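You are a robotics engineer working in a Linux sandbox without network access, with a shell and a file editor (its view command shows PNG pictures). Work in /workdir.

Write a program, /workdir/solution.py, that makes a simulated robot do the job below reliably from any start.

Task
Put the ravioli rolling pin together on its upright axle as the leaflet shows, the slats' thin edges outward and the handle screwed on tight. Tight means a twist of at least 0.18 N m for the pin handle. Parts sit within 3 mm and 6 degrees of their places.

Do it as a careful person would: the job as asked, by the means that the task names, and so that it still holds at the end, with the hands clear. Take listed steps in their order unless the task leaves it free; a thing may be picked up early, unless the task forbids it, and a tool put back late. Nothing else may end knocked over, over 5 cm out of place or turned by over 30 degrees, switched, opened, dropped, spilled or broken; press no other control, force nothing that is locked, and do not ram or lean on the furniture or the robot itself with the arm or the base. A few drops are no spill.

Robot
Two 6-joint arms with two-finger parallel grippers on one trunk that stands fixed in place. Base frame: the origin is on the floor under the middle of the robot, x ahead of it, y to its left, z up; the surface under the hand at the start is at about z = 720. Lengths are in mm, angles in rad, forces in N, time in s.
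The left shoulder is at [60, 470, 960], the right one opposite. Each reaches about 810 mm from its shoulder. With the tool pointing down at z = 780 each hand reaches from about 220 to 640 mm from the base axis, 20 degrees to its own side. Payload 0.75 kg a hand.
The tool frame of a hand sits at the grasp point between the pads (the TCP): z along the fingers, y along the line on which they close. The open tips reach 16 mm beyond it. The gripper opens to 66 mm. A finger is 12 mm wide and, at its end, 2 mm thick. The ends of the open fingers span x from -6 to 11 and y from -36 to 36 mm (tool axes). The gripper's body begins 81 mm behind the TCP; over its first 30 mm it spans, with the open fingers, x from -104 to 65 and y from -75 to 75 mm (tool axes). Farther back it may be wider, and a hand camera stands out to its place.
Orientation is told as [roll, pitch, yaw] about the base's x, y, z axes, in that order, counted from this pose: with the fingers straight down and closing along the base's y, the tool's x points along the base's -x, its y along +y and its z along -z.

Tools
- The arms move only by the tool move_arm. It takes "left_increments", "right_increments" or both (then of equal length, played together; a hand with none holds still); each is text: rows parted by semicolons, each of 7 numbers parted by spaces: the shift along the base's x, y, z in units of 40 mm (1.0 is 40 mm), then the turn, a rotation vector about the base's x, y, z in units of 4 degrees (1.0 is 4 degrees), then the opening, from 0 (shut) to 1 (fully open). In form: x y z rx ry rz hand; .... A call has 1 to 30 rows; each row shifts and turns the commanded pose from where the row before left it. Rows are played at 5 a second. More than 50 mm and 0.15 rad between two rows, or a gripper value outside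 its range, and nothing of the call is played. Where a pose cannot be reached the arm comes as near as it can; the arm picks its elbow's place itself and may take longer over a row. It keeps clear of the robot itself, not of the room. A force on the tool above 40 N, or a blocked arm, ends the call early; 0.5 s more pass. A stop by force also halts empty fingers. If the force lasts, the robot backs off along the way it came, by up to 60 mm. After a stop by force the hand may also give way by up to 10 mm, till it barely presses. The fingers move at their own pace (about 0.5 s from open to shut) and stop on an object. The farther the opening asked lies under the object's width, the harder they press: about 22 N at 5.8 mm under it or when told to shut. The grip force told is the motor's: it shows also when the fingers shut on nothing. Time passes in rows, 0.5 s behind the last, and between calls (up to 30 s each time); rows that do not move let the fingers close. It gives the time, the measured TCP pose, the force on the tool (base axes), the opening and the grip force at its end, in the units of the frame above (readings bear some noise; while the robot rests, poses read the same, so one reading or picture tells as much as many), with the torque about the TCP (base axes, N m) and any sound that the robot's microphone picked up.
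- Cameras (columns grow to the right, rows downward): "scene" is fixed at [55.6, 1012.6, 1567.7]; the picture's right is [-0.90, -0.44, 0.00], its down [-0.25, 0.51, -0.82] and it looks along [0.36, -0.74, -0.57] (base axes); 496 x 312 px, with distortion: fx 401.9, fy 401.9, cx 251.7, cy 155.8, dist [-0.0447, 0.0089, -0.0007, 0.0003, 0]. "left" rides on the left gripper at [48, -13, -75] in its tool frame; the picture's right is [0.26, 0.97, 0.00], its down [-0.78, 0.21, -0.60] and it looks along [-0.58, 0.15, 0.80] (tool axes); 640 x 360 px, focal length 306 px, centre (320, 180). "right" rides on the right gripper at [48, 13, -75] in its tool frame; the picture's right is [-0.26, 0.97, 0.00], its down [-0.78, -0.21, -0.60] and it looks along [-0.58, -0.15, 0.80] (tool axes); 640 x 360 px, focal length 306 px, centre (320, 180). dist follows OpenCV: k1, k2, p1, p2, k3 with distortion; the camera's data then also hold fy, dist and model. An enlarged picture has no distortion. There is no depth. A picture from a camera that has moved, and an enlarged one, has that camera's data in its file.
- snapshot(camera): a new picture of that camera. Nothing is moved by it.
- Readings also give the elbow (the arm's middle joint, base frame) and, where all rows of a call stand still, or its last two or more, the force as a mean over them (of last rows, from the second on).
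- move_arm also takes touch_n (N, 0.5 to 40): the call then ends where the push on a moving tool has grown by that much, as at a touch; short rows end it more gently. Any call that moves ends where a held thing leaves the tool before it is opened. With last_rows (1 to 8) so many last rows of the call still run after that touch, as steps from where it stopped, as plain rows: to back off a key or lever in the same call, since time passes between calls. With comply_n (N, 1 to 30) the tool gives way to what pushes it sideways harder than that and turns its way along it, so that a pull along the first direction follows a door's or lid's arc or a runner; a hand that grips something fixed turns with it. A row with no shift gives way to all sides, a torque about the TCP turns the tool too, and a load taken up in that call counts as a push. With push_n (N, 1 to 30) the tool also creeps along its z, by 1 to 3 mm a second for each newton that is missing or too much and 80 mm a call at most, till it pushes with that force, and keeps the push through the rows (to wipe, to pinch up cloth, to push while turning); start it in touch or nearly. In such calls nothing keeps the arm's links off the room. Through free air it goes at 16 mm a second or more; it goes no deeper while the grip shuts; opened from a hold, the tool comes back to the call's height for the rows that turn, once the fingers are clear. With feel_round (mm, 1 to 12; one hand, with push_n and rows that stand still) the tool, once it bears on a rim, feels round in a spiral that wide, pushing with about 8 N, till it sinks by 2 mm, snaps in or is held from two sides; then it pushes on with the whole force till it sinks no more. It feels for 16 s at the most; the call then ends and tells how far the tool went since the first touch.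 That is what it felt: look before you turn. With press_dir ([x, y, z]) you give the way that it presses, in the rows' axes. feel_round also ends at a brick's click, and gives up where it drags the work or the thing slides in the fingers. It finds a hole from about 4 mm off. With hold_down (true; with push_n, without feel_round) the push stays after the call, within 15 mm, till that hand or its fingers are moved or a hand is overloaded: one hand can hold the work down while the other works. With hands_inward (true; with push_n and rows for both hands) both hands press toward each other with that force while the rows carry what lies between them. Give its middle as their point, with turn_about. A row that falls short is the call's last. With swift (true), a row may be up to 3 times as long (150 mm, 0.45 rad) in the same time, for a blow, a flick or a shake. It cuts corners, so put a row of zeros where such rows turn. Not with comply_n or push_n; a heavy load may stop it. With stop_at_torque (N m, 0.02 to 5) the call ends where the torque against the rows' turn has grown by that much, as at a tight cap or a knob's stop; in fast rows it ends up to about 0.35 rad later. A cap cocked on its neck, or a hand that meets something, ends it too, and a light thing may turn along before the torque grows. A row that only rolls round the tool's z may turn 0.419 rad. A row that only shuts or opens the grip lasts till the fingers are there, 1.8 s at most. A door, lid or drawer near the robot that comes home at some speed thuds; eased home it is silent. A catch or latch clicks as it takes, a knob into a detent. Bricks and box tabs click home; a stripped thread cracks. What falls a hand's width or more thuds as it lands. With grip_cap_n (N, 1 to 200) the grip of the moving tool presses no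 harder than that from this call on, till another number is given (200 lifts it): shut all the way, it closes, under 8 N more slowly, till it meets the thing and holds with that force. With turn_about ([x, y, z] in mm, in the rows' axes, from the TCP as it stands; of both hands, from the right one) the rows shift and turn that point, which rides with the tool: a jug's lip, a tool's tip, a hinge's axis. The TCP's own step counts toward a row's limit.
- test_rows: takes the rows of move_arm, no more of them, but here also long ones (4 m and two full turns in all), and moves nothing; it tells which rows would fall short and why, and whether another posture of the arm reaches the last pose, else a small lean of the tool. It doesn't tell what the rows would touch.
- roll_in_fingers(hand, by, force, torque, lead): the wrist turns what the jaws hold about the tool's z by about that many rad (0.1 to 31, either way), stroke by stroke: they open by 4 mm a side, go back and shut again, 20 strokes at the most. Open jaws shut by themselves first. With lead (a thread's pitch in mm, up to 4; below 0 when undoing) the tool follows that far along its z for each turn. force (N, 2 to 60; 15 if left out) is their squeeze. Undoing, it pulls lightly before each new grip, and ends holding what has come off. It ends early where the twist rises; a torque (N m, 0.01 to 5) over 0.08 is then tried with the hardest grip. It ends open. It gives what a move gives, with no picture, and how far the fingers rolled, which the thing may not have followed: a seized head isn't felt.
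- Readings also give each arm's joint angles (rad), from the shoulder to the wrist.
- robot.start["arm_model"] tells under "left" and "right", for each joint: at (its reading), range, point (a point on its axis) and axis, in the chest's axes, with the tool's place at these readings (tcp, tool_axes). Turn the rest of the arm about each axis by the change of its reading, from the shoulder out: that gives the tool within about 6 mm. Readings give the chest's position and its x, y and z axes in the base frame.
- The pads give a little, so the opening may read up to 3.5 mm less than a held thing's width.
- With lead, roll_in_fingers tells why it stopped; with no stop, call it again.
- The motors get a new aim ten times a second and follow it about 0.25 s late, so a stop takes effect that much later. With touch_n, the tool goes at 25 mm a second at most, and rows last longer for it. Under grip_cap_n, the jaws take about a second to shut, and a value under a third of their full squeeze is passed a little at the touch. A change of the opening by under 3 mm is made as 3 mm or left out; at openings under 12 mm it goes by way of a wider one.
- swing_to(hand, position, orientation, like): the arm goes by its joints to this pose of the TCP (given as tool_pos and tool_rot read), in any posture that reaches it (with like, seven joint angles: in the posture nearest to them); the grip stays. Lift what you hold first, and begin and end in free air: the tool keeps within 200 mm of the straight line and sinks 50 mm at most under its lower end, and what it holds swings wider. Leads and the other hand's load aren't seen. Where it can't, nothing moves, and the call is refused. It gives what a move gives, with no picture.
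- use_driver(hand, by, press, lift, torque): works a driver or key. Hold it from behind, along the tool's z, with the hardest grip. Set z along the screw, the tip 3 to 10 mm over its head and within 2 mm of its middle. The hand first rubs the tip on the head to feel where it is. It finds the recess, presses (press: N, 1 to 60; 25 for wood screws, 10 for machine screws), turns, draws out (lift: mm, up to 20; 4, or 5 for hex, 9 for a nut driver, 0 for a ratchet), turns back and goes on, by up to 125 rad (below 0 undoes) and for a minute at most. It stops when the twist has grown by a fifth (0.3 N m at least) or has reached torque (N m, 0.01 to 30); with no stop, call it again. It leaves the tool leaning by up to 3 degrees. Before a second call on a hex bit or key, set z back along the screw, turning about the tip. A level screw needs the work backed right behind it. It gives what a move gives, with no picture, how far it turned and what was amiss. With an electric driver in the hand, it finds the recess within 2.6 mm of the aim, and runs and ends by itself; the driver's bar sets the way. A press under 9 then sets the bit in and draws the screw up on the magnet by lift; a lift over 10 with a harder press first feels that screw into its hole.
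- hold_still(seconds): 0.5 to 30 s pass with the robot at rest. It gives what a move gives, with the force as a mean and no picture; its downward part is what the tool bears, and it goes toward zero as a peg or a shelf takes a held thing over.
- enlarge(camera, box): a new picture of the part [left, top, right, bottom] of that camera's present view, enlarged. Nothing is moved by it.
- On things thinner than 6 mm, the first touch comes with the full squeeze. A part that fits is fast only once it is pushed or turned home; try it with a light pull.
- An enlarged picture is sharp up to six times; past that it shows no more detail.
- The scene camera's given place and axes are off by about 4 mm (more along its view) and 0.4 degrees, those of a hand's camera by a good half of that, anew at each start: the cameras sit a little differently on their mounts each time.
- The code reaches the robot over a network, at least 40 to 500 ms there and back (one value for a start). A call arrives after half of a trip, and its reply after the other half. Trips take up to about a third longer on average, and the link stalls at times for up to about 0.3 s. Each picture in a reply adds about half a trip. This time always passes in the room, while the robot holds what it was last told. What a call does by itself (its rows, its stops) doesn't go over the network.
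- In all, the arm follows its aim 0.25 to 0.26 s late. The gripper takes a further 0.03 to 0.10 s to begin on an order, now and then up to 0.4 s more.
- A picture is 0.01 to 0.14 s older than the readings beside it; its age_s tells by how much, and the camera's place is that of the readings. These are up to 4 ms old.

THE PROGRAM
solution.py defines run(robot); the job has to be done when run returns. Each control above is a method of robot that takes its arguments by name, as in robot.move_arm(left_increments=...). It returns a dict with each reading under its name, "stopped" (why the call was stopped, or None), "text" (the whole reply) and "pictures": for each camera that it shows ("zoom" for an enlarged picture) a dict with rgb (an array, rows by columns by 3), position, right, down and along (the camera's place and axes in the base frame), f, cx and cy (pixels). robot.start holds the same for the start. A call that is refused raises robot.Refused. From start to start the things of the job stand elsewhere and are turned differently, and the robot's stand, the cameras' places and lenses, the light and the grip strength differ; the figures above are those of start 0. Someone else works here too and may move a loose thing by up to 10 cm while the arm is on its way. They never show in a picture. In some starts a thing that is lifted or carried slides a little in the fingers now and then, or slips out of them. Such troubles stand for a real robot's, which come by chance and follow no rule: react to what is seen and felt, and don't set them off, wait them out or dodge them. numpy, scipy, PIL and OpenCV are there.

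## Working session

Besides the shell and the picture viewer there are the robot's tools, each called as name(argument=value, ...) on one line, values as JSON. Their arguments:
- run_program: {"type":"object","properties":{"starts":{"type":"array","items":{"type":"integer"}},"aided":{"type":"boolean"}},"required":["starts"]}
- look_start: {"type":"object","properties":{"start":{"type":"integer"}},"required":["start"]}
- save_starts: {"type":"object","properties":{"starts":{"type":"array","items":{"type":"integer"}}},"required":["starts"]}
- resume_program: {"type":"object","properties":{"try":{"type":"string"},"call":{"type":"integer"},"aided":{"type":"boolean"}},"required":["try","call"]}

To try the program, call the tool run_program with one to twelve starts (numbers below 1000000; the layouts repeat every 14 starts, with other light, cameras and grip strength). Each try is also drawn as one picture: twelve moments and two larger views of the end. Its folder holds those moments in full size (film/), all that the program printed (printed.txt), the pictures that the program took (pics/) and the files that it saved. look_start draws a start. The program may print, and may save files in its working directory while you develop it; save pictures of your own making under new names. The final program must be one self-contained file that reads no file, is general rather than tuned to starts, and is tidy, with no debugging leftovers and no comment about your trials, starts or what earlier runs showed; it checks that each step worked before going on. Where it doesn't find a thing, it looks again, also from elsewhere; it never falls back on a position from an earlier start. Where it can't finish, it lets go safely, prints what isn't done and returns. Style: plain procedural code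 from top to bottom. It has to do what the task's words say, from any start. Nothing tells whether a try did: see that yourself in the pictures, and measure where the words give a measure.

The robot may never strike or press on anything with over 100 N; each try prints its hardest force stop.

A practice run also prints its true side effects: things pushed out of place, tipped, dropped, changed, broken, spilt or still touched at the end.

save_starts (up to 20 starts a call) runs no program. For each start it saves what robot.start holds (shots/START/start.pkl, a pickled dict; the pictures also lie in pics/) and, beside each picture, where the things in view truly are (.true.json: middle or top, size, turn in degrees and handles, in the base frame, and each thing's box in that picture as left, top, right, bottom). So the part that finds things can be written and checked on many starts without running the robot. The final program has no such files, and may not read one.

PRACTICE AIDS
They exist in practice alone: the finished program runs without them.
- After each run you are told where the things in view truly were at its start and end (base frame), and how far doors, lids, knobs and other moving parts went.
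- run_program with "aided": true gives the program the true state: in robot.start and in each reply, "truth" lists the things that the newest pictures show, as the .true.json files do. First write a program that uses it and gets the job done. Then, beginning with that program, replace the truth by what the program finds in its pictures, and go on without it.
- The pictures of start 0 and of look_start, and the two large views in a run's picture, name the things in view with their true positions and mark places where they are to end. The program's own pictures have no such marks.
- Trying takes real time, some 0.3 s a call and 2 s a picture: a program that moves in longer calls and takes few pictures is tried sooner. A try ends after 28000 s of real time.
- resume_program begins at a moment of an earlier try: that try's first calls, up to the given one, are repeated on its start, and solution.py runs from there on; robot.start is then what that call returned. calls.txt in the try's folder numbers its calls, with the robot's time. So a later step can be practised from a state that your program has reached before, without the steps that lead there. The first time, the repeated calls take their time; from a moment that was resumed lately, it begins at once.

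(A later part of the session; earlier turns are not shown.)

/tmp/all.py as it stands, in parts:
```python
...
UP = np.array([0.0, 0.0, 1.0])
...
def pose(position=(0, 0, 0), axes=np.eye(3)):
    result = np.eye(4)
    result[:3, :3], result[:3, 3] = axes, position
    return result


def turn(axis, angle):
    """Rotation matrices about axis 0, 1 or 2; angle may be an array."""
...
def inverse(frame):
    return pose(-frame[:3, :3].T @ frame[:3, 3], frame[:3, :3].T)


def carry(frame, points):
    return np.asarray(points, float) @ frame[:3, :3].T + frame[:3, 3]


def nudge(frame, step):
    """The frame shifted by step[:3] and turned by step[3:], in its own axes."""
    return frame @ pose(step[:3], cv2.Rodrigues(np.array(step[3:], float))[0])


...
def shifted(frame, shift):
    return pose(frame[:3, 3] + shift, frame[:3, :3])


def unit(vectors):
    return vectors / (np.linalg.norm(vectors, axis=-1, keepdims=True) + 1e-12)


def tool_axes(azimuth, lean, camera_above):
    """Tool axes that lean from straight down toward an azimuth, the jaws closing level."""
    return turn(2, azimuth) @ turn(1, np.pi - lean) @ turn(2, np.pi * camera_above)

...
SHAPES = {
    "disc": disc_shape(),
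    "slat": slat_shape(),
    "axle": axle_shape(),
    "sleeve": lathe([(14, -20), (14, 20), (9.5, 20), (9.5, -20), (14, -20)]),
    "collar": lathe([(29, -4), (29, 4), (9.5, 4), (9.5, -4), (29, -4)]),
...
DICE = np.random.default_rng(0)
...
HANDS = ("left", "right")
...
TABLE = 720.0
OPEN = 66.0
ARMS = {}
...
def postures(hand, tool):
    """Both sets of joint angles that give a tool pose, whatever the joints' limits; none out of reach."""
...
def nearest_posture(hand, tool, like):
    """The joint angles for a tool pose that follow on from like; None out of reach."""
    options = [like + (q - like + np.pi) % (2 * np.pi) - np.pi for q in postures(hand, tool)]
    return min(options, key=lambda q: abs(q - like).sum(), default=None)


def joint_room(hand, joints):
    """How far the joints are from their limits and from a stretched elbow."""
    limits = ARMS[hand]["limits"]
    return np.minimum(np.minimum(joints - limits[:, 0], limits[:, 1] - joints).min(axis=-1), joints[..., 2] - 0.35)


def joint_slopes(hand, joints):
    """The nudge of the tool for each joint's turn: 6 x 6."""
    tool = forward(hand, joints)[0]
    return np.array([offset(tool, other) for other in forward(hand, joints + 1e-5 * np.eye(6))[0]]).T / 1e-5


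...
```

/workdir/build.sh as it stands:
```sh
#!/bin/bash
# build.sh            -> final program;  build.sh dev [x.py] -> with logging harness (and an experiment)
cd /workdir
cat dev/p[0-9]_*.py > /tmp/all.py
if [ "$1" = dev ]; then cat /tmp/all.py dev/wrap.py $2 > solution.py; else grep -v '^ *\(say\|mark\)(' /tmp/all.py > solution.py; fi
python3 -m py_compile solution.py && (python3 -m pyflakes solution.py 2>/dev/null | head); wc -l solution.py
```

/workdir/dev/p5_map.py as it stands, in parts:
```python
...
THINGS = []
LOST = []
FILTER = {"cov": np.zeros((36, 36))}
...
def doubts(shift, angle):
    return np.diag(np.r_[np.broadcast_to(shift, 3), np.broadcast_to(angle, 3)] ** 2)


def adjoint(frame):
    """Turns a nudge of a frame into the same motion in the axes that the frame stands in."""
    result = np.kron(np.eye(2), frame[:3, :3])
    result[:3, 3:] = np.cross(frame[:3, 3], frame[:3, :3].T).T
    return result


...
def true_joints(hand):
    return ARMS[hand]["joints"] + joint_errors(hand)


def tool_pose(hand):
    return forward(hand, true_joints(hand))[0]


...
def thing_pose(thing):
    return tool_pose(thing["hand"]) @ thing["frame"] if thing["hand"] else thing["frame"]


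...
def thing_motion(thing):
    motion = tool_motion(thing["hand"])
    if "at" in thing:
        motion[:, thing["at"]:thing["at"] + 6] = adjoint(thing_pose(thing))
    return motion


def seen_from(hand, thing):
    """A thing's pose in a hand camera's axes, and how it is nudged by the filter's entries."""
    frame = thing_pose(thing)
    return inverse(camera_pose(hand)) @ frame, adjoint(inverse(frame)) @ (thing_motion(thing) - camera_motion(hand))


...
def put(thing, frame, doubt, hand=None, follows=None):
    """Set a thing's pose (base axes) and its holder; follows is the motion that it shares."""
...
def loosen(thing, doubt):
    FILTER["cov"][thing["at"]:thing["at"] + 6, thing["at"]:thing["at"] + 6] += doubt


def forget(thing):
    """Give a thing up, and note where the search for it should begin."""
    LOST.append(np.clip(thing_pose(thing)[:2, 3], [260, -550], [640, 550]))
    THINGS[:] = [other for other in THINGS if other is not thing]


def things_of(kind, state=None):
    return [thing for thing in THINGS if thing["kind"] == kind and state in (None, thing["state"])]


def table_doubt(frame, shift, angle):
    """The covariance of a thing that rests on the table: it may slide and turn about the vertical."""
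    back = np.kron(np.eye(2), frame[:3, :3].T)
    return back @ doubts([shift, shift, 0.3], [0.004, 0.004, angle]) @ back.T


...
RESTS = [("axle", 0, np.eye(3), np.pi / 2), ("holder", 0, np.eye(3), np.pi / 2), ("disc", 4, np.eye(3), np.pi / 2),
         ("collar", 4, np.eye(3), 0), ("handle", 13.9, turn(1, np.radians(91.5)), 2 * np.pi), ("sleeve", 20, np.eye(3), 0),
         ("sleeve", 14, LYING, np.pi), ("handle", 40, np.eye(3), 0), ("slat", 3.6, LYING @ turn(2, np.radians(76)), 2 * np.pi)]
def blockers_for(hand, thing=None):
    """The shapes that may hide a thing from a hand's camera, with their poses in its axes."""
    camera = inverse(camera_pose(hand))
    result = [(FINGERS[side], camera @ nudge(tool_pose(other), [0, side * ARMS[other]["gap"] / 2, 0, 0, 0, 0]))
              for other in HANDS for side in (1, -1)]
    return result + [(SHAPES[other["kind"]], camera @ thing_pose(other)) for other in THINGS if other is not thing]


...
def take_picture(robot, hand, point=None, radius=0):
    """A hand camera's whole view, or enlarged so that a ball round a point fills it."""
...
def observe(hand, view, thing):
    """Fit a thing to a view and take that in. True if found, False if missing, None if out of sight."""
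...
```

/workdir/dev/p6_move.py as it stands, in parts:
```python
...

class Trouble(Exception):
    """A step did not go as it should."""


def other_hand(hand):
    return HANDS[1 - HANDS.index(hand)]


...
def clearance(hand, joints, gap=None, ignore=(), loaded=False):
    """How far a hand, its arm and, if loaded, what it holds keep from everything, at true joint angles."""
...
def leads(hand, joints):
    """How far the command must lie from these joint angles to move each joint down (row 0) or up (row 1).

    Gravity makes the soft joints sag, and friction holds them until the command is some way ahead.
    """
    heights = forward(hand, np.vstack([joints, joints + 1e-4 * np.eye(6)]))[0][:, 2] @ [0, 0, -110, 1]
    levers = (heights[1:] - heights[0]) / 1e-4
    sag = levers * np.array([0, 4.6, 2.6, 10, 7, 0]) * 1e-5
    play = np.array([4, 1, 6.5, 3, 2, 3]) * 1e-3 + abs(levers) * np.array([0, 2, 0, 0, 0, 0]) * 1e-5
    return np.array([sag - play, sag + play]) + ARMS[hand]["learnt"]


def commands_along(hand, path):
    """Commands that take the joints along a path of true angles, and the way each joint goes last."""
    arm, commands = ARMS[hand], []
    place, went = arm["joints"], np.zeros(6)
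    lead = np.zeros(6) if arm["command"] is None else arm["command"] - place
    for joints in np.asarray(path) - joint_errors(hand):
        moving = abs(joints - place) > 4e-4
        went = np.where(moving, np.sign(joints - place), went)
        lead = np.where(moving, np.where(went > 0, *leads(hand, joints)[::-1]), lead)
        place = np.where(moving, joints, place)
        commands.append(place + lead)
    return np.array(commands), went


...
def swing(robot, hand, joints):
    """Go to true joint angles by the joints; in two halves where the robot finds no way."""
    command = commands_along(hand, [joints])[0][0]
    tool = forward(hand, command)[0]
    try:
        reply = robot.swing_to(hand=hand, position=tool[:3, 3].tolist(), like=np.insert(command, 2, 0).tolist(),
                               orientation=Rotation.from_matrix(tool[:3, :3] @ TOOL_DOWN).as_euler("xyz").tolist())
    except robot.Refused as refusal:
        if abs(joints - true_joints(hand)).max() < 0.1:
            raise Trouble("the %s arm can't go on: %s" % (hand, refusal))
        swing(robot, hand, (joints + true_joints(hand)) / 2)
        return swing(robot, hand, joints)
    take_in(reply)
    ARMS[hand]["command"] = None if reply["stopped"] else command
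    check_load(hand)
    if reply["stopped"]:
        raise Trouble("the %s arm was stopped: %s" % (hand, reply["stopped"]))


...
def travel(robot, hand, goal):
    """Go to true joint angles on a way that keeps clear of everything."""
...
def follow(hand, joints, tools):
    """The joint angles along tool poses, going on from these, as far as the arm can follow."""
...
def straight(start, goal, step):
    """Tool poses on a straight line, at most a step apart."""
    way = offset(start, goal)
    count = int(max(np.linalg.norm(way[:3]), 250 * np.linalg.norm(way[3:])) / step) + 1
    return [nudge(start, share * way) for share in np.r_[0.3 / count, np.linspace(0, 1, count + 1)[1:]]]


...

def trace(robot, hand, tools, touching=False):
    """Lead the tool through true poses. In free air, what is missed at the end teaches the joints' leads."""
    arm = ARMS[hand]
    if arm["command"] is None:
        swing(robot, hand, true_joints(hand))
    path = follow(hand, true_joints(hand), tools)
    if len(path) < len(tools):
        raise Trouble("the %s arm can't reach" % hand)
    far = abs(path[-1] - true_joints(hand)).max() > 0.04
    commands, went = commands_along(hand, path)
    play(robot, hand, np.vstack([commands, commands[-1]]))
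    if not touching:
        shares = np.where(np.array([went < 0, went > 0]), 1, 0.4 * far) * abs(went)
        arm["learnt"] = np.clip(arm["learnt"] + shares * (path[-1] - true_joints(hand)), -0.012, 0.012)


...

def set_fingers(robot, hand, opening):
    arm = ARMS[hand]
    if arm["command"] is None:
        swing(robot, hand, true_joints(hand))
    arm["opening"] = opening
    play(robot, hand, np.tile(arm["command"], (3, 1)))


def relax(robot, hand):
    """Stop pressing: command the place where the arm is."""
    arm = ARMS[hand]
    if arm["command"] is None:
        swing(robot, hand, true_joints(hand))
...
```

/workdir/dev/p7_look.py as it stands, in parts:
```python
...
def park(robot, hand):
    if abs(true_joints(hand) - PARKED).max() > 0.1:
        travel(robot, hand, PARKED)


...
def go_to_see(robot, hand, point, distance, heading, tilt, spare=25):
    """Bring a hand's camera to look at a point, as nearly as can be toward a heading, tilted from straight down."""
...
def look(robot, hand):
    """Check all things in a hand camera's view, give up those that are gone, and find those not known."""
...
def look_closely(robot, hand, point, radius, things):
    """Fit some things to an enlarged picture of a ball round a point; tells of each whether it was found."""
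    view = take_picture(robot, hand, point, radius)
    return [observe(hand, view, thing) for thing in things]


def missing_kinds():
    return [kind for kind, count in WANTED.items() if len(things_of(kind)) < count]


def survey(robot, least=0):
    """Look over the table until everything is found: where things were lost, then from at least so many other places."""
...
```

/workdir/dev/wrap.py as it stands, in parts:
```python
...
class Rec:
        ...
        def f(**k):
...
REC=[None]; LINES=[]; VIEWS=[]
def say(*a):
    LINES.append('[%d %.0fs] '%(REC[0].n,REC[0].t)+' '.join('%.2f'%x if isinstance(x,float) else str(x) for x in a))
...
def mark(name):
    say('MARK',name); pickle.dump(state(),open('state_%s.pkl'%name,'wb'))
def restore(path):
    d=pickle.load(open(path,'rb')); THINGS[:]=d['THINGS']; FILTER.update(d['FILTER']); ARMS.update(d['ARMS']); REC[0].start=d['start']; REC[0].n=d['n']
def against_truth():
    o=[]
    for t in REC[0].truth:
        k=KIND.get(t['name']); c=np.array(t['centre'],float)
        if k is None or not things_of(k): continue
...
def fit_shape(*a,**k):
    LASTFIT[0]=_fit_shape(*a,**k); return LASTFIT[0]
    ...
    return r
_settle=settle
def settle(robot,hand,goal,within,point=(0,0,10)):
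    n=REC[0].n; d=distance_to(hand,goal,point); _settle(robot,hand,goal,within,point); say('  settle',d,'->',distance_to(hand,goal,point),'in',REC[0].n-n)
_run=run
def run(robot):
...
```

```bash
cd /workdir && cp -r dev /tmp/dev_ctx2 && python3 - <<'E'
import re
def sub(path, old, new):
    s=open(path).read(); assert s.count(old)==1,(path,old,s.count(old)); open(path,'w').write(s.replace(old,new))
def cut(path, a, b, new):
    s=open(path).read(); i=s.index(a); j=s.index(b,i) if b else len(s); open(path,'w').write(s[:i]+new+s[j:])

# ---- moving
p='dev/p6_move.py'
sub(p,'''

class Trouble''','''JOINT_SCATTER = np.array([1.3, 1.8, 3.5, 4, 3.5, 4]) * 1e-3


class Trouble''')
sub(p,'''    sag = levers * np.array([0, 4.6, 2.6, 10, 7, 0]) * 1e-5
    play = np.array([4, 1, 6.5, 3, 2, 3]) * 1e-3 + abs(levers) * np.array([0, 2, 0, 0, 0, 0]) * 1e-5
''','''    sag = levers * np.array([0, 4.6, 2.6, 10, 7, 0]) * 1e-5
    play = np.array([5.5, 1, 6, 4, 3, 4]) * 1e-3 + abs(levers) * np.array([0, 2.2, 0, 0, 0, 0]) * 1e-5
''')
sub(p,'''    """Commands that take the joints along a path of true angles, and the way each joint goes last."""''','''    """Commands that take the joints along a path of true angles."""''')
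sub(p,'''    return np.array(commands), went
''','''    return np.array(commands)
''')
sub(p,'commands_along(hand, [joints])[0][0]','commands_along(hand, [joints])[0]')
cut(p,'def trace(','def set_fingers','''def take_command(robot, hand):
    """After a stop the commanded pose is not known: set it anew."""
    if ARMS[hand]["command"] is None:
        swing(robot, hand, true_joints(hand))


def trace(robot, hand, tools):
    """Lead the tool through true poses."""
    take_command(robot, hand)
    path = follow(hand, true_joints(hand), tools)
    if len(path) < len(tools):
        raise Trouble("the %s arm can't reach" % hand)
    commands = commands_along(hand, path)
    play(robot, hand, np.vstack([commands, commands[-1]]))


def glide(robot, hand, goal, step=10):
    trace(robot, hand, straight(tool_pose(hand), goal, step))


def misses(hand, goal, point, upward):
    """How far a point of the tool is from its goal, and how each joint moves it.

    Height counts by the share upward, and a turn over a lever of 30 mm.
    """
    tool, weights = tool_pose(hand), np.array([1, 1, upward, 30, 30, 30])
    place = carry(tool, point)
    miss = np.r_[carry(goal, point) - place, Rotation.from_matrix(goal[:3, :3] @ tool[:3, :3].T).as_rotvec()]
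    return miss * weights, adjoint(shifted(tool, -place)) @ joint_slopes(hand, true_joints(hand)) * weights[:, None]


def distance_to(hand, goal, point, upward):
    return np.linalg.norm(misses(hand, goal, point, upward)[0])


def inch(robot, hand, goal, point, upward, rows=2):
    """A small move by as few joints as pays, for each joint that moves stops a little off.

    Gives each joint's way and how far it fell short.
    """
    take_command(robot, hand)
    arm, options = ARMS[hand], []
    miss, slopes = misses(hand, goal, point, upward)
    for used in list(itertools.product((0, 1), repeat=6))[1:]:
        part = slopes * used
        step = np.linalg.solve(part.T @ part + 15 ** 2 * np.eye(6), part.T @ miss)
        options.append((((miss - part @ step) ** 2).sum() + 0.6 * ((part * JOINT_SCATTER) ** 2).sum(), step))
    step = min(options, key=lambda option: option[0])[1]
    target = arm["joints"] + step
    down, up = leads(hand, target)
    creeping = np.arange(6) < 2
    resting = np.where(creeping, target + (down + up) / 2, arm["command"])
    pushing = np.where(step == 0, resting, target + np.where(step > 0, up, down))
    ramp = pushing - np.linspace(1, 0, rows + 1)[1:, None] * step
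    play(robot, hand, np.vstack([ramp, pushing, np.where(creeping, resting, pushing)]))
    return np.sign(step), target - arm["joints"]


def settle(robot, hand, goal, within, point, upward=1.0):
    """Bring a point of the tool to its goal in free air; what each move misses teaches the joints' leads."""
    arm = ARMS[hand]
    if distance_to(hand, goal, point, 1) > 8:
        glide(robot, hand, goal)
    for _ in range(10):
        if distance_to(hand, goal, point, upward) < within:
            break
        way, short = inch(robot, hand, goal, point, upward)
        shares = np.where([way < 0, way > 0], 0.6, 0.2) * abs(way)
        arm["learnt"] = np.clip(0.93 * arm["learnt"] + shares * short, -0.009, 0.009)


''')
cut(p,'def set_fingers',None,'''def set_fingers(robot, hand, opening):
    take_command(robot, hand)
    ARMS[hand]["opening"] = opening
    play(robot, hand, np.tile(ARMS[hand]["command"], (3, 1)))


def relax(robot, hand):
    """Stop pressing: command the place where the arm is."""
    take_command(robot, hand)
    joints = ARMS[hand]["joints"]
    play(robot, hand, np.tile(joints + leads(hand, joints).mean(axis=0), (2, 1)))
''')

# ---- map
p='dev/p5_map.py'
sub(p,'''def forget(thing):''','''def jostle(things, frame, doubt, angle=0.0):
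    """Things have moved as one: turned about a frame's z by an angle, and by a nudge of it with that covariance."""
    motion, cov = frame @ pose(axes=turn(2, angle)) @ inverse(frame), FILTER["cov"]
    slopes = np.zeros((len(cov), 6))
    for thing in things:
        span, after = slice(thing["at"], thing["at"] + 6), motion @ thing["frame"]
        change = adjoint(inverse(after) @ thing["frame"])
        cov[span] = change @ cov[span]
        cov[:, span] = cov[:, span] @ change.T
        thing["frame"], slopes[span] = after, adjoint(inverse(after) @ frame)
    cov += slopes @ doubt @ slopes.T


def forget(thing):''')
sub(p,'''def things_of(kind, state=None):
    return [thing for thing in THINGS if thing["kind"] == kind and state in (None, thing["state"])]
''','''def things_of(kind, *states):
    return [thing for thing in THINGS if kind in (None, thing["kind"]) and (not states or thing["state"] in states)]


def axle_pose():
    return things_of("axle")[0]["frame"]


def pin_moved(doubt, angle=0.0):
    """The pin spins freely in its stand and its parts have some play: note a turn, known to within doubt."""
    jostle(things_of("axle") + things_of(None, "placed"), axle_pose(), doubts(0.15, [0.0015, 0.0015, doubt]), angle)
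    for thing in things_of(None, "placed"):
        loosen(thing, doubts([0.1, 0.1, 0.03], [0.002, 0.002, 0.01]))
''')

# ---- looking
p='dev/p7_look.py'
sub(p,'''def missing_kinds():''','''def find_facing(view, slat):
    """Tell from a close view of a slat's top which way its thin edge faces. False where no slat is there."""
    guess, slopes = seen_from("left", slat)
    spread, blockers = slopes @ FILTER["cov"] @ slopes.T + doubts(0.15, 0.004), blockers_for("left", slat)
    fits = []
    for quarter in range(4):
        spin = pose(axes=turn(2, quarter * np.pi / 2))
        fit = fit_shape(view, SHAPES["slat"], guess @ spin, adjoint(inverse(spin)) @ spread @ adjoint(inverse(spin)).T, blockers)
        fits.append((fit["share"] if fit else 0, quarter))
    fits.sort(reverse=True)
    say("facing", np.round(np.array(fits) * 100))
    if fits[0][0] > 0.55 and fits[0][0] > 1.15 * fits[1][0]:
        jostle([slat], slat["frame"], doubts(0, 0), fits[0][1] * np.pi / 2)
        slat["facing"] = observe("left", view, slat)
    return slat["facing"]


def read_holder(robot):
    """Find out which of the holder's sockets hold a slat, and how each faces."""
    for heading in (-1.2, -0.3, -2.0):
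        unknown = [slat for slat in things_of("slat", "stored") if not slat["facing"]]
        if not unknown:
            break
        holder = things_of("holder")[0]
        go_to_see(robot, "left", carry(holder["frame"], [0, 0, 160]), 160, heading, 0.3, 60)
        look(robot, "left")
        for slat in unknown:
            find_facing(take_picture(robot, "left", carry(slat["frame"], [0, 0, 73]), 15), slat)
    for slat in [slat for slat in things_of("slat", "stored") if not slat["facing"]]:
        forget(slat)


def missing_kinds():''')
E
cat > dev/p8_work.py <<'E'


# ---------------------------------------------------------------- planning grips

PAD = np.array([2.0, 0.0, 11.5])
FINGER_CORNERS = np.array([(x, y, 16) for x in (-1.8, 9) for y in (-33, 33)])
WIDTHS = {"disc": 58, "collar": 58, "sleeve": 28, "handle": 26, "slat": 14}
OPENINGS = {"disc": OPEN, "collar": OPEN, "sleeve": 52, "handle": 52, "slat": 34}
RELEASES = dict(OPENINGS, slat=22)
HALF_LENGTHS = {"disc": 4, "collar": 4, "sleeve": 20, "handle": 40, "slat": 76}
AXLE_TOP, SHAFT_TOP, STACK_TOP, NOTCH_RADIUS = 270, 253.7, 248, 22.3
HOVER = 50 * UP


def tool_for(point, azimuth, lean, camera_above):
    """The tool pose that has the pads at a point."""
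    return pose(point, tool_axes(azimuth, lean, camera_above)) @ pose(-PAD)


def grips(thing):
    """Tool poses at which the jaws could take a thing from the table or the holder."""
    frame, kind = thing["frame"], thing["kind"]
    across, along = np.arctan2(frame[1, 1], frame[0, 1]), np.arctan2(frame[1, 2], frame[0, 2])
    if thing["state"] == "stored":
        holds, leans = [(carry(frame, [0, 0, 62]), across + side) for side in (0, np.pi)], (55, 62, 70, 78)
    elif abs(frame[2, 2]) > 0.7:
        point = frame[:3, 3] + {"sleeve": 5, "handle": 8}.get(kind, 0) * UP
        holds = [(point, azimuth) for azimuth in np.radians(np.arange(0, 360, 7.5))]
        leans = {"sleeve": (45, 35, 20), "handle": (50, 60, 70)}.get(kind, (40, 30, 15))
    elif kind == "slat":
        holds, leans = [(carry(frame, [0, 0, -60]), along), (carry(frame, [0, 0, 60]), along + np.pi)], (10, 20, 30)
    else:
        holds = [(carry(frame, [0, 0, 8 * (kind == "handle")]), along + side) for side in (0, np.pi)]
        leans = (1, 10, 20, 30, 40)
    for (point, azimuth), lean, camera_above in itertools.product(holds, np.radians(leans), (True, False)):
        tool = tool_for(point, azimuth, lean, camera_above)
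        yield shifted(tool, UP * max(0, TABLE + 1.2 - carry(tool, FINGER_CORNERS)[:, 2].min()))


def comfort(hand, path):
    """From 0 to 1: how well joint angles keep off their limits and off a straight wrist."""
    wrist = abs(path[:, 4])
    return np.clip(min(joint_room(hand, path).min() / 0.3, (wrist.min() - 0.12) / 0.3, (1.85 - wrist.max()) / 0.2), 0, 1)


def easiest_path(hand, tools):
    """The easiest joint angles along tool poses, with their comfort."""
    best = (0, None)
    for joints in postures(hand, tools[0]):
        if joint_room(hand, joints) > 0.05:
            path = follow(hand, joints, tools)
            if len(path) == len(tools) and comfort(hand, path) > best[0]:
                best = (comfort(hand, path), path)
    return best


def way_down(hand, tool, height, count):
    return easiest_path(hand, [shifted(tool, lift * UP) for lift in np.linspace(height, 0, count)])


def lift_for(thing):
    return 170 if thing["state"] == "stored" else 50


def rate_approach(hand, thing, tool):
    """How good a way from above to a tool pose at a thing is (0 for none), and the joint angles above."""
    ease, path = way_down(hand, tool, lift_for(thing), lift_for(thing) // 12)
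    if ease == 0:
        return 0, None
    room = clearance(hand, path, OPENINGS[thing["kind"]], [thing])
    spare = clearance(hand, path, OPENINGS[thing["kind"]] + 12, [thing]).min()
    return (room.min() > 0.3 and room[0] > 12) * (ease + 0.5 * (spare > 0.3)), path[0]


def free_notches():
    """The turns about the axle of the notches that hold no slat yet."""
    taken = [slat["seat"][:3, 0] for slat in things_of("slat", "placed")]
    return [yaw for yaw in np.arange(4) * np.pi / 2 if all(turn(2, yaw)[:, 0] @ side < 0.5 for side in taken)]


def seats(kind, height):
    """All poses in the axle's axes at which a part is in its place."""
    flips = [np.eye(3)] + [turn(0, np.pi)] * (kind != "handle")
    yaws = free_notches() if kind == "slat" else np.radians(np.arange(0, 360, 90 if kind == "disc" else 7.5))
    place = [NOTCH_RADIUS * (kind == "slat"), 0, height]
    return [pose(axes=turn(2, yaw)) @ pose(place, flip) for yaw in yaws for flip in flips]


def rate_seat(hand, thing, seat, held, known):
    """How good the way down the axle is for a part held like that: rating, joint angles above, and drop left."""
    tool = axle_pose() @ seat @ inverse(held)
    key = tuple(np.round(np.r_[tool[:3, :3].ravel() * 25, tool[2, 3] / 30]))
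    if key not in known:
        known[key] = (0, None, 0)
        lift = AXLE_TOP + 20 + HALF_LENGTHS[thing["kind"]] - seat[2, 3]
        ease, path = way_down(hand, tool, lift, 12) if tool[2, 2] < 0.4 else (0, None)
        if ease > 0:
            room = np.minimum.accumulate(clearance(hand, path, RELEASES[thing["kind"]], [thing]))
            drop = lift * min(1, (room < 1).sum() / 11)
            if drop < max(lift - 70, 1):
                known[key] = (ease + 0.6 * (tool[2, 0] > 0) + 0.5 * (1 - drop / 150) + 0.01 * min(room[-1], 15), path[0], drop)
    return known[key]


def best_seat(hand, thing, height, held, known):
    options = [(*rate_seat(hand, thing, seat, held, known), seat) for seat in seats(thing["kind"], height)]
    return max(options, key=lambda option: option[0])


def plan_pick(hand, thing, height=None):
    """The best grip on a thing, for its place at a height of the axle if given: rating, grip, joint angles above."""
    best, known = (0, None, None), {}
    for tool in grips(thing):
        rating, joints = rate_approach(hand, thing, tool)
        if rating > 0 and height is None:
            rating += 0.5 * (tool[2, 0] > 0) - 0.3 * tool[2, 2]
        elif rating > 0:
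            placing = best_seat(hand, thing, height, inverse(tool) @ thing["frame"], known)[0]
            rating = (placing > 0) * (rating + 1.5 * placing)
        if rating > best[0]:
            best = (rating, inverse(thing["frame"]) @ tool, joints)
    return best


# ---------------------------------------------------------------- picking up and putting down


def shut(robot, hand, width, what):
    set_fingers(robot, hand, 0)
    set_fingers(robot, hand, 0)
    say("gap", what, ARMS[hand]["gap"], robot.last[hand + "_grasp_force"])
    if not -5.5 < ARMS[hand]["gap"] - width < 2.5:
        set_fingers(robot, hand, min(width + 24, OPEN))
        raise Trouble("the fingers did not get hold of the %s" % what)


def grasp(robot, hand, thing):
    """Shut the fingers on a thing, which centres it between them."""
    shut(robot, hand, WIDTHS[thing["kind"]], thing["kind"])
    held = inverse(tool_pose(hand)) @ thing_pose(thing)
    held[1, 3] -= carry(held, [0, 0, (inverse(held) @ np.r_[PAD, 1])[2]])[1]
    put(thing, tool_pose(hand) @ held, doubts(1.0, 0.04), hand)
    thing.update(state="held", width=WIDTHS[thing["kind"]])


def see_load(robot, thing, eye, point=None, radius=None):
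    """Find how a thing lies in the fingers, also after a slide."""
    point = thing_pose(thing)[:3, 3] if point is None else point
    view = take_picture(robot, eye, point, radius or max(HALF_LENGTHS[thing["kind"]] + 8, 34))
    pivot = inverse(thing["frame"]) @ pose(PAD)
    for shift, angle in ((0.2, 0.006), (2, 0.06), (6, 0.2)):
        loosen(thing, adjoint(pivot) @ doubts(shift, angle) @ adjoint(pivot).T)
        if observe(eye, view, thing):
            return view
    raise Trouble("the %s is not to be seen in the fingers" % thing["kind"])


def pick(robot, hand, thing, grip, above):
    lift = lift_for(thing)
    travel(robot, hand, above)
    set_fingers(robot, hand, OPEN)
    if lift > 50:
        glide(robot, hand, shifted(thing["frame"] @ grip, HOVER))
    look(robot, hand)
    if thing["missed"]:
        forget(thing)
        look(robot, hand)
        raise Trouble("the %s is not where it was" % thing["kind"])
    if OPENINGS[thing["kind"]] < OPEN:
        set_fingers(robot, hand, OPENINGS[thing["kind"]])
    for height in (16, 2):
        settle(robot, hand, shifted(thing["frame"] @ grip, height * UP), 2, PAD)
        if look_closely(robot, hand, carry(thing["frame"] @ grip, PAD), 36, [thing]) == [False]:
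            glide(robot, hand, shifted(tool_pose(hand), HOVER))
            forget(thing)
            raise Trouble("the %s is not where it was" % thing["kind"])
    settle(robot, hand, thing["frame"] @ grip, 1.0, PAD)
    try:
        grasp(robot, hand, thing)
    finally:
        glide(robot, hand, shifted(tool_pose(hand), lift * UP), 6)
    if lift > 50:
        holder = things_of("holder")[0]
        jostle([holder] + things_of("slat", "stored"), holder["frame"], table_doubt(holder["frame"], 2, 0.03))


def back_off(robot, hand, distance=55):
    """Draw the fingers back and up, by the freest straight way."""
    tool, options = tool_pose(hand), []
    level = unit(tool[:3, 2] * [1, 1, 0])
    for direction in (-tool[:3, 2], unit(UP - level), UP, -level, unit(0.4 * UP - level)):
        tools = straight(tool, shifted(tool, distance * direction), 8)
        path = follow(hand, true_joints(hand), tools)
        if len(path) == len(tools):
            options.append((np.minimum(clearance(hand, path), 20).sum(), tools))
    if options:
        trace(robot, hand, max(options, key=lambda option: option[0])[1])


def put_down(robot, hand, thing):
    """Set a held thing on a free spot of the table that both arms reach."""
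    see_load(robot, thing, hand)
    _, height, axes, _ = min((rest for rest in RESTS if rest[0] == thing["kind"]),
                             key=lambda rest: abs(abs(rest[2][2, 2]) - abs(thing_pose(thing)[2, 2])))
    options = []
    for x, y in DICE.uniform([300, -120], [470, 200], (60, 2)):
        room = min(np.hypot(*(thing_pose(other)[:2, 3] - [x, y])) - 45 * (other["state"] != "loose") for other in THINGS if other is not thing)
        options.append((min(room, 110) - 0.2 * np.hypot(x - 380, y - 60), x, y))
    for _, x, y in sorted(options, reverse=True):
        frames = [pose([x, y, TABLE + height], turn(2, yaw) @ axes) for yaw in np.radians(np.arange(0, 360, 15))]
        rating, above, frame = max(((*rate_approach(hand, thing, shifted(frame @ inverse(thing["frame"]), UP)), frame) for frame in frames),
                                   key=lambda option: option[0])
        if rating > 0.8:
            break
    else:
        raise Trouble("no free spot for the %s" % thing["kind"])
    travel(robot, hand, above)
    look(robot, hand)
    see_load(robot, thing, hand)
    glide(robot, hand, shifted(frame @ inverse(thing["frame"]), 6 * UP))
    glide(robot, hand, shifted(frame @ inverse(thing["frame"]), -4 * UP), 4)
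    say("touch", thing_pose(thing)[2, 3] - frame[2, 3])
    frame[:2, 3] = thing_pose(thing)[:2, 3]
    relax(robot, hand)
    put(thing, frame, table_doubt(frame, 2, 0.05))
    thing["state"] = "loose"
    set_fingers(robot, hand, OPENINGS[thing["kind"]])
    glide(robot, hand, shifted(tool_pose(hand), HOVER))
    look(robot, hand)


def fetch(robot, kind, height):
    """Get a part of this kind into the left hand, held so that it can go to its place."""
    for _ in range(6):
        if LOST or not things_of(kind, "loose", "stored"):
            survey(robot)
        park(robot, "right")
        if kind == "slat":
            read_holder(robot)
        loose = things_of(kind, "loose", "stored")
        if not loose:
            raise Trouble("no %s is to be found" % kind)
        (rating, grip, above), thing = max(((plan_pick("left", thing, height), thing) for thing in loose), key=lambda option: option[0][0])
        say("direct", kind, float(rating), thing["frame"][:3, 3])
        if rating > 0:
            pick(robot, "left", thing, grip, above)
            return thing
        (rating, grip, above), hand, thing = max(((plan_pick(hand, thing), hand, thing) for thing in loose for hand in HANDS),
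                                                 key=lambda option: option[0][0])
        if rating == 0:
            raise Trouble("no hand can reach the %s" % kind)
        park(robot, other_hand(hand))
        pick(robot, hand, thing, grip, above)
        put_down(robot, hand, thing)
        park(robot, hand)
    raise Trouble("the %s can't be taken as needed" % kind)


# ---------------------------------------------------------------- putting parts on the axle


def top_part():
    """The uppermost disc or collar on the axle."""
    return max(things_of("disc", "placed") + things_of("collar", "placed"), key=lambda thing: thing["seat"][2, 3])


def lower_end(thing):
    """The middle of a held part's lower end, in the tool's axes."""
    return carry(thing["frame"], [0, 0, -HALF_LENGTHS[thing["kind"]] * np.sign(thing["seat"][2, 2])])


def tool_at(thing, level):
    """The tool pose that holds a part in line with its seat, its lower end at a level of the axle."""
    guide = top_part()["frame"] @ inverse(top_part()["seat"]) if thing["kind"] == "slat" else axle_pose()
    lift = level + HALF_LENGTHS[thing["kind"]] - thing["seat"][2, 3]
    return guide @ shifted(thing["seat"], lift * UP) @ inverse(thing["frame"])


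def level_of(thing):
    return carry(inverse(axle_pose()) @ tool_pose("left"), lower_end(thing))[2]


def bring_over(robot, thing, height):
    """Choose a held part's seat and bring it over the axle; gives the level down to which the fingers can go with it."""
    rating, above, drop, thing["seat"] = best_seat("left", thing, height, thing["frame"], {})
    say("seat", float(rating), float(drop), above)
    if rating == 0:
        raise Trouble("the %s lies wrong in the fingers" % thing["kind"])
    over = tool_at(thing, AXLE_TOP + 18)
    travel(robot, "left", nearest_posture("left", shifted(over, -45 * unit(over[:3, 2] * [1, 1, 0])), above))
    look_closely(robot, "left", carry(axle_pose(), [0, 0, 240]), 45, things_of("axle"))
    return height - HALF_LENGTHS[thing["kind"]] + drop


def line_up(robot, thing, level, headings):
    """Hold a part's lower end in line at a level, as the left camera sees it, or the right one from these headings."""
    for number in range(5):
        settle(robot, "left", tool_at(thing, level), 0.7 if number else 2, lower_end(thing), 0.3)
        if headings:
            point = carry(tool_at(thing, level), lower_end(thing))
            if number < len(headings):
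                go_to_see(robot, "right", point, 160, headings[number], 1.15, 35)
            view = see_load(robot, thing, "right", point + 12 * UP, 42)
            observe("right", view, top_part())
            observe("right", view, things_of("axle")[0])
        else:
            observe("left", see_load(robot, thing, "left"), things_of("axle")[0])
        if number + 1 >= len(headings) and distance_to("left", tool_at(thing, level), lower_end(thing), 0.3) < 1.5:
            break


def dip(robot, thing, mouth, level):
    """Lower a part's end from just over the level of a mouth to a level in it; tells whether it went in."""
    settle(robot, "left", tool_at(thing, mouth + 3), 0.7, lower_end(thing), 0.3)
    inch(robot, "left", tool_at(thing, level - 2), lower_end(thing), 0.5, 6)
    pin_moved(0.03)
    say("dip", mouth, level, level_of(thing), misses("left", tool_at(thing, level), lower_end(thing), 1)[0], robot.last["left_force"])
    return level_of(thing) < level + 4


def lower(robot, thing, level):
    """Slide a part down to a level; tells whether it got there."""
    glide(robot, "left", tool_at(thing, level - 3), 5)
    say("lower", level, level_of(thing), misses("left", tool_at(thing, level), lower_end(thing), 1)[0], robot.last["left_force"])
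    return level_of(thing) < level + 6


def leave_in_seat(robot, thing):
    relax(robot, "left")
    put(thing, axle_pose() @ thing["seat"], doubts([0.3, 0.3, 0.5], [0.01, 0.01, 0.02]), follows=thing_motion(things_of("axle")[0]))
    thing["state"] = "placed"
    set_fingers(robot, "left", RELEASES[thing["kind"]])
    back_off(robot, "left")
    pin_moved(0.05)


def thread_on(robot, thing, height):
    """Lower a held disc, sleeve or collar down the axle to its height."""
    see_load(robot, thing, "left")
    lowest = bring_over(robot, thing, height)
    for _ in range(4):
        glide(robot, "left", tool_at(thing, AXLE_TOP + 10))
        line_up(robot, thing, AXLE_TOP + 3, [])
        if dip(robot, thing, SHAFT_TOP, max(SHAFT_TOP - 10, lowest)) and lower(robot, thing, lowest):
            leave_in_seat(robot, thing)
            look(robot, "left")
            return
    raise Trouble("the %s won't go down the axle" % thing["kind"])


def slide_in(robot, slat, height):
    """Slide a held slat down a free row of notches."""
    lowest = bring_over(robot, slat, height)
    headings = [0.1, 1.4]
    go_to_see(robot, "right", carry(axle_pose(), [0, 0, 290]), 220, headings[0], 1.3, 40)
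    look(robot, "right")
    see_load(robot, slat, "right")
    for _ in range(4):
        glide(robot, "left", tool_at(slat, AXLE_TOP + 10))
        line_up(robot, slat, STACK_TOP + 6, headings)
        if dip(robot, slat, STACK_TOP, STACK_TOP - 9):
            for level in (215, 185, 160, lowest):
                lower(robot, slat, level)
                look(robot, "right")
            leave_in_seat(robot, slat)
            look(robot, "right")
            return
        headings.reverse()
    raise Trouble("the slat won't go into its notch")


# ---------------------------------------------------------------- turning about the axle


def sweep(start, angle, sink=0.0):
    """Tool poses that go from start round the axle."""
    shares = np.r_[0, 0.01, np.linspace(0, 1, int(abs(angle) / 0.1) + 2)[1:]]
    return [axle_pose() @ pose(-sink * share * UP, turn(2, angle * share)) @ inverse(axle_pose()) @ start for share in shares]


def plan_sweep(hand, level, angle, opening, spared):
    """The best grip round the axle at a level for a turn by an angle: its rating, the tool's pose and the joint angles behind it."""
    best, point = (0, None, None), carry(axle_pose(), [0, 0, level])
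    facing = np.arctan2(*(point - ARMS[hand]["shoulder"])[1::-1])
    for aside, lean, camera_above in itertools.product(np.radians(np.arange(-60, 61, 10)), np.radians([45, 55, 65, 75, 85]), (True, False)):
        start = tool_for(point, facing + aside - angle / 2, lean, camera_above)
        ease, path = easiest_path(hand, [nudge(start, [0, 0, -back, 0, 0, 0]) for back in (70, 45, 20)] + sweep(start, angle))
        rating = ease and ease + 0.1 * camera_above - 0.03 * abs(np.diff(path, axis=0)).sum()
        if rating > best[0] and clearance(hand, path, opening, spared).min() > 2:
            best = (rating, start, path[0])
    return best


def turn_pin(robot, angle):
    """Turn the pin by its stud, a quarter turn at the most."""
    axle, strokes = things_of("axle")[0], 1
    while plan_sweep("left", 263, angle / strokes, 40, [axle])[0] < 0.3 and strokes < 4:
        strokes += 1
    for _ in range(strokes):
        rating, start, behind = plan_sweep("left", 263, angle / strokes, 40, [axle])
        say("turn", angle, strokes, float(rating), behind)
        if rating == 0:
            raise Trouble("the pin can't be turned")
        grip = inverse(axle_pose()) @ start
        travel(robot, "left", behind)
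        set_fingers(robot, "left", 40)
        look_closely(robot, "left", carry(axle_pose(), [0, 0, 250]), 40, [top_part(), axle])
        settle(robot, "left", axle_pose() @ grip, 1.5, PAD)
        shut(robot, "left", 7.5, "stud")
        before = tool_pose("left")
        trace(robot, "left", sweep(axle_pose() @ grip, angle / strokes))
        pin_moved(0.05, Rotation.from_matrix(tool_pose("left")[:3, :3] @ before[:3, :3].T).as_rotvec()[2])
        set_fingers(robot, "left", 40)
        back_off(robot, "left")
        if not all(look_closely(robot, "left", carry(axle_pose(), [0, 0, 250]), 40, [top_part()])):
            raise Trouble("the pin did not turn as it should")


def wrapped(angle):
    return (angle + np.pi) % (2 * np.pi) - np.pi


def pin_yaw():
    return np.arctan2(axle_pose()[1, 0], axle_pose()[0, 0])


def offer_notch(robot):
    """Turn a free notch toward the robot."""
    for _ in range(4):
        angle = min((wrapped(np.radians(190) - pin_yaw() - yaw) for yaw in free_notches()), key=lambda angle: abs(angle - 0.3))
        if abs(angle) < 0.3:
            break
        turn_pin(robot, np.clip(angle, -1.75, 1.75))
E
python3 - <<'E'
p='/workdir/dev/wrap.py'; s=open(p).read()
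i=s.index('_settle=settle'); j=s.index('_run=run')
s=s[:i]+'''_settle=settle
def settle(robot,hand,goal,within,point,upward=1.):
    n=REC[0].n; d=distance_to(hand,goal,point,upward); _settle(robot,hand,goal,within,point,upward); say('  settle',d,'->',distance_to(hand,goal,point,upward),'in',REC[0].n-n)
'''+s[j:]
s=s.replace("REC[0].n=d['n']\n","REC[0].n=d['n']\n    for t in things_of(None,'placed'):\n        if 'seat' not in t:\n            f=inverse(axle_pose())@t['frame']; t['seat']=pose([0,0,4*round(f[2,3]/4)],np.round(f[:3,:3]) if t['kind']=='disc' else f[:3,:3])\n")
open(p,'w').write(s)
E
cat > dev/x5.py <<'E'
def dev_run(robot):
    restore('/workdir/runs/012_start0/state_h244.pkl')
    for h in HANDS: ARMS[h]['learnt'][:]=0
    for k in range(2):
        offer_notch(robot)
        slat=fetch(robot,'slat',172); mark('got%d'%k)
        slide_in(robot,slat,172); mark('slat%d'%k)
E
./build.sh dev dev/x5.py
```

```text
1732 solution.py
```

resume_program(try="012_start0", call=522)

```text
start 0: the program ran to its end; ended at 1198 s after 180 calls; force stops 0; side effects: none; picture: runs/016_start0/film.png
truly, at the start (base frame, mm): notched disc middle [579.0, -175.0, 724.0], turned 169.0 degrees; spacer sleeve middle [251.0, 324.0, 740.0], turned 158.0 degrees; notched disc middle [343.0, -105.0, 724.0], turned 101.0 degrees; spacer sleeve middle [562.0, 340.0, 740.0], turned -32.0 degrees; notched disc middle [329.0, -289.0, 724.0], turned -2.0 degrees; spacer sleeve middle [676.0, 270.0, 740.0], turned 97.0 degrees; notched disc middle [476.0, -106.0, 724.0], turned -47.0 degrees; long slat middle [477.0, 208.0, 804.0], turned -180.0 degrees; long slat middle [533.0, 208.0, 804.0], turned -180.0 degrees; long slat middle [477.0, 152.0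, 804.0], turned -180.0 degrees; long slat middle [533.0, 152.0, 804.0], turned -180.0 degrees; end collar middle [670.0, 119.0, 724.0], turned 34.0 degrees; pin handle middle [351.0, 142.0, 734.0], turned 177.0 degrees; pin axle middle [535.0, 20.0, 859.0], turned -90.0 degrees; slat holder middle [505.0, 180.0, 747.0], turned -90.0 degrees
truly, at the end (base frame, mm): notched disc middle [535.0, 20.0, 964.0], turned -83.0 degrees; spacer sleeve middle [535.0, 20.0, 892.0], turned 127.0 degrees; notched disc middle [535.0, 20.0, 820.0], turned -84.0 degrees; spacer sleeve middle [535.0, 20.0, 844.0], turned 139.0 degrees; notched disc middle [535.0, 20.0, 916.0], turned 96.0 degrees; spacer sleeve middle [535.0, 20.0, 940.0], turned 165.0 degrees; notched disc middle [535.0, 20.0, 868.0], turned 96.0 degrees; long slat middle [537.0, -2.0, 892.0], turned -84.0 degrees; long slat middle [532.0, 208.0, 804.0], turned -180.0 degrees; long slat middle [476.0, 152.0, 804.0], turned -180.0 degrees; long slat middle [513.0, 18.0, 892.0], turned -174.0 degrees; end collar middle [670.0, 119.0, 724.0], turned 34.0 degrees; pin handle middle [351.0, 142.0, 734.0], turned 177.0 degrees; pin axle middle [535.0, 20.0, 859.0], turned 6.0 degrees; slat holder middle [504.0, 180.0, 747.0], turned -90.0 degrees; leaflet middle [829.0, 121.0, 853.0], turned -90.0 degrees
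[698 1190s]   obs r slat held True share 0.82 192 [-0.1 -0.4 -0.2] [-0.1  0.1  0. ]
[702 1197s] MARK slat1
[702 1197s] cpu 12.65
```

```bash
cd /workdir && cut -c1-200 runs/016_start0/say.txt
```

```text
[526 873s] facing [[ 74. 100.]
 [ 23.   0.]
 [ 22. 300.]
 [ 14. 200.]]
[526 873s]   obs l slat stored True share 0.75 181 [-0.   0.4 -0. ] [ 0.4 -0.6 -0.5]
[527 873s] facing [[ 82. 100.]
 [ 54. 300.]
 [ 25. 200.]
 [ 24.   0.]]
[527 873s]   obs l slat stored True share 0.82 265 [-0.4  0.9 -0.5] [ 0.5 -0.3 -2.7]
[528 873s] facing [[ 97. 100.]
 [ 51. 300.]
 [ 49.   0.]
 [ 47. 200.]]
[528 873s]   obs l slat stored True share 0.97 266 [-1.1  1.1 -0.7] [ 0.6  0.  -1.3]
[529 873s] facing [[ 93. 100.]
 [ 35. 300.]
 [ 28. 200.]
 [ 22.   0.]]
[529 873s]   obs l slat stored True share 0.93 254 [-0.4  0.  -0.1] [ 0.1 -0.3 -0.7]
[529 873s] direct slat 4.34 [476.1 211.  803.9]
[538 896s]   settle 34.97 -> 0.52 in 1
[539 896s]   obs l slat stored True share 0.83 267 [ 0.2  0.4 -0.7] [0.  0.1 0. ]
[540 898s]   settle 14.26 -> 0.83 in 1
[541 898s]   obs l slat stored True share 0.85 267 [-0.1  0.3 -0.4] [0.  0.1 0.1]
[542 901s]   settle 1.46 -> 0.71 in 1
[544 904s] gap slat 12.60 21.60
[546 912s] MARK got0
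[546 912s] seat 1.89 35.27 [0.5 0.6 0.8 1.1 1.2 1.9]
[551 920s]   obs r slat held True share 0.95 103 [-0.4  0.9  1.3] [-0.3  0.7  1.8]
[552 920s]   obs r slat held True share 0.94 103 [-0.1 -0.   0.2] [-0.1  0.2 -0.1]
[554 926s]   settle 7.81 -> 1.09 in 1
[556 927s]   obs r slat held True share 0.97 222 [ 0.   2.9 -2.5] [-0.2  0.1 -1.5]
[556 927s]   obs r disc placed True share 0.79 151 [-1.1 -0.7 -0.8] [ 0.  -0.1 -0.1]
[566 946s]   settle 2.32 -> 0.82 in 10
[570 952s]   obs r slat held True share 0.96 276 [ 2.2 -1.7 -1.1] [-0.  -0.3 -0.3]
[570 952s]   obs r disc placed True share 0.87 179 [-0.5  0.5 -0.3] [-0.1 -0.1  0.2]
[570 952s]   obs r axle fixed True share 0.58 88 [-0.1  0.   0.2] [-0. -0. -0.]
[580 971s]   settle 1.57 -> 1.32 in 10
[581 974s] dip 248 239 235.83 [-0.5 -0.9  3.  -0.4 -0.6  0.6] [-0.6, 0.0, -1.2]
[582 976s] lower 215 214.13 [-0.6  0.3  0.7  0.1  0.1 -0.1] [14.5, -8.0, 1.3]
[583 976s]   obs r slat held True share 0.85 297 [-0.   0.3 -0.1] [ 0.  -0.1 -0.2]
[583 976s]   obs r axle fixed False share 0.45 93 [-0. -0.  0.] [-0.  0. -0.]
[584 980s] lower 185 182.48 [ 0.5  1.4  2.4  0.2 -0.1 -0.1] [3.8, -0.2, 3.8]
[585 980s]   obs r slat held True share 0.73 226 [-0.4 -0.1 -0.1] [-0.  0.  0.]
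[586 984s] lower 160 159.89 [-0.9  0.5  0.1  0.2  0.1  0. ] [3.4, -1.7, 2.9]
[587 984s]   obs r slat held True share 0.82 219 [-0.  -0.2 -0. ] [-0.1  0.1 -0. ]
[587 984s]   obs r axle fixed False share 0.48 92 [-0. -0.  0.] [-0.   0.1 -0. ]
[588 988s] lower 131.27 131.78 [-1.3  2.1 -0.5  0.3  0.1 -0. ] [2.1, -0.1, 4.5]
[589 988s]   obs r slat held True share 0.52 172 [-0.4 -0.1  0.4] [ 0.1  0.3 -0.1]
[593 995s] MARK slat0
[593 995s] turn 1.73 2 0.88 [ 0.5  0.7  0.8  0.7  1.3 -1.1]
[598 1004s]   obs l disc placed True share 0.91 164 [ 0.3 -0.8  1.7] [-0.2  0.5 -0. ]
[598 1004s]   obs l axle fixed True share 0.54 104 [ 0.1 -0.1  0.1] [-0.1 -0.2 -0.2]
[599 1007s]   settle 69.48 -> 0.57 in 1
[601 1011s] gap stud 6.50 21.50
[605 1019s]   obs l disc placed True share 0.91 184 [-0.2 -1.4  0.5] [ 0.1  0.3 -0.8]
[605 1019s] turn 1.73 2 0.88 [ 0.5  0.7  0.8  0.7  1.3 -1.1]
[609 1025s]   obs l disc placed True share 0.92 206 [ 0.3  0.7 -0.4] [ 0.1 -0.  -0.1]
[609 1025s]   obs l axle fixed False share 0.42 101 [ 0.1 -0.1  0.2] [-0.1 -0.1 -0.1]
[615 1038s]   settle 72.49 -> 0.62 in 6
[617 1041s] gap stud 6.70 21.90
[621 1049s]   obs l disc placed True share 0.92 196 [-0.6 -0.5  0.5] [ 0.1  0.  -0.3]
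[624 1056s] direct slat 4.35 [532.5 155.7 803.7]
[631 1070s]   settle 34.35 -> 1.06 in 1
[632 1070s]   obs l slat stored True share 0.96 177 [ 0.9  1.  -0.7] [-0.1 -0.2 -0.1]
[634 1075s]   settle 13.44 -> 1.12 in 2
[635 1075s]   obs l slat stored True share 0.91 178 [-0.4  0.3 -0.4] [ 0.2 -0.1  0.1]
[638 1081s]   settle 2.54 -> 0.62 in 3
[640 1084s] gap slat 12.60 21.80
[642 1093s] MARK got1
[642 1093s] seat 1.90 35.27 [0.6 0.6 0.8 0.9 1.1 2.1]
[647 1098s]   obs r slat held True share 0.79 249 [-0.6  1.3  1.2] [-0.1  0.4  1.2]
[648 1098s]   obs r slat held True share 0.79 248 [-0.2  0.   0.1] [ 0.1 -0.2 -0. ]
[650 1105s]   settle 7.69 -> 0.79 in 1
[652 1106s]   obs r slat held True share 0.96 342 [1.2 0.9 0.1] [ 0.1 -0.5 -0.7]
[652 1106s]   obs r disc placed True share 0.78 151 [-0.3 -0.1  0.4] [-0.  0.  0.]
[652 1106s]   obs r axle fixed True share 0.68 28 [0.  0.  0.1] [-0.1 -0.   0.3]
[654 1111s]   settle 1.72 -> 0.68 in 2
[658 1117s]   obs r slat held True share 1.00 295 [ 0.9 -3.3 -2.9] [-0.1  0.6  0.5]
[658 1117s]   obs r disc placed True share 0.85 160 [-1.3  1.2  0.3] [-0.2  0.6 -0.2]
[658 1117s]   obs r axle fixed False share 0.45 93 [0.1 0.1 0.2] [-0. -0. -0.]
[659 1120s]   settle 1.86 -> 0.36 in 1
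[660 1122s] dip 248 239 246.77 [-0.4  2.7 -7.8 -0.  -0.6 -0.1] [-7.2, 2.9, -0.5]
[662 1126s]   settle 7.08 -> 1.49 in 1
[664 1128s]   obs r slat held True share 0.94 301 [-0.6 -0.6  1.3] [-0.3 -0.1  0.4]
[664 1128s]   obs r disc placed True share 0.86 159 [0.  0.3 0.7] [-0.3  0.3 -0. ]
[664 1128s]   obs r axle fixed True share 0.49 96 [0.2 0.  0.2] [ 0.  -0.  -0.2]
[669 1138s]   settle 2.35 -> 0.61 in 5
[673 1144s]   obs r slat held True share 0.95 324 [-0.4  2.6  0.2] [ 0.3 -0.3 -1.2]
[673 1144s]   obs r disc placed True share 0.75 159 [ 0.1 -1.1 -0.2] [-0.2 -0.1 -0.1]
[673 1144s]   obs r axle fixed True share 0.50 40 [ 0.1 -0.2  0. ] [-0.2  0.   0. ]
[680 1158s]   settle 2.30 -> 0.58 in 7
[681 1158s]   obs r slat held True share 0.96 343 [0.1 0.1 0.5] [ 0.1  0.  -0.3]
[681 1158s]   obs r disc placed True share 0.77 149 [-0.2  0.2  0.1] [ 0. -0. -0.]
[681 1158s]   obs r axle fixed True share 0.50 28 [0.  0.1 0.1] [-0.1 -0.  -0. ]
[689 1173s]   settle 1.12 -> 0.51 in 8
[690 1176s] dip 248 239 233.23 [ 2.4 -0.5  5.7 -0.3 -1.3  0.1] [-0.9, 0.2, -1.8]
[691 1178s] lower 215 211.97 [-0.9  1.   3.   0.1  0.1 -0.1] [13.5, -8.0, 1.3]
[692 1178s]   obs r slat held True share 0.91 262 [-0.2 -0.3  0. ] [-0.  -0.1 -0. ]
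[693 1182s] lower 185 183.32 [-0.4  0.6  1.7  0.1  0.1 -0.1] [3.2, -0.3, 2.5]
[694 1182s]   obs r slat held True share 0.88 212 [-0.1 -0.2  0.4] [-0.  -0.1 -0.1]
[695 1185s] lower 160 158.83 [ 1.2  1.3  1.1  0.2 -0.   0. ] [3.1, -1.2, 3.6]
[696 1185s]   obs r slat held True share 0.81 214 [0.1 0.1 0.2] [ 0. -0. -0.]
[697 1190s] lower 131.27 130.14 [0.2 0.3 1.1 0.  0.1 0.2] [1.3, -1.5, 3.5]
[698 1190s]   obs r slat held True share 0.82 192 [-0.1 -0.4 -0.2] [-0.1  0.1  0. ]
[702 1197s] MARK slat1
[702 1197s] cpu 12.65
```

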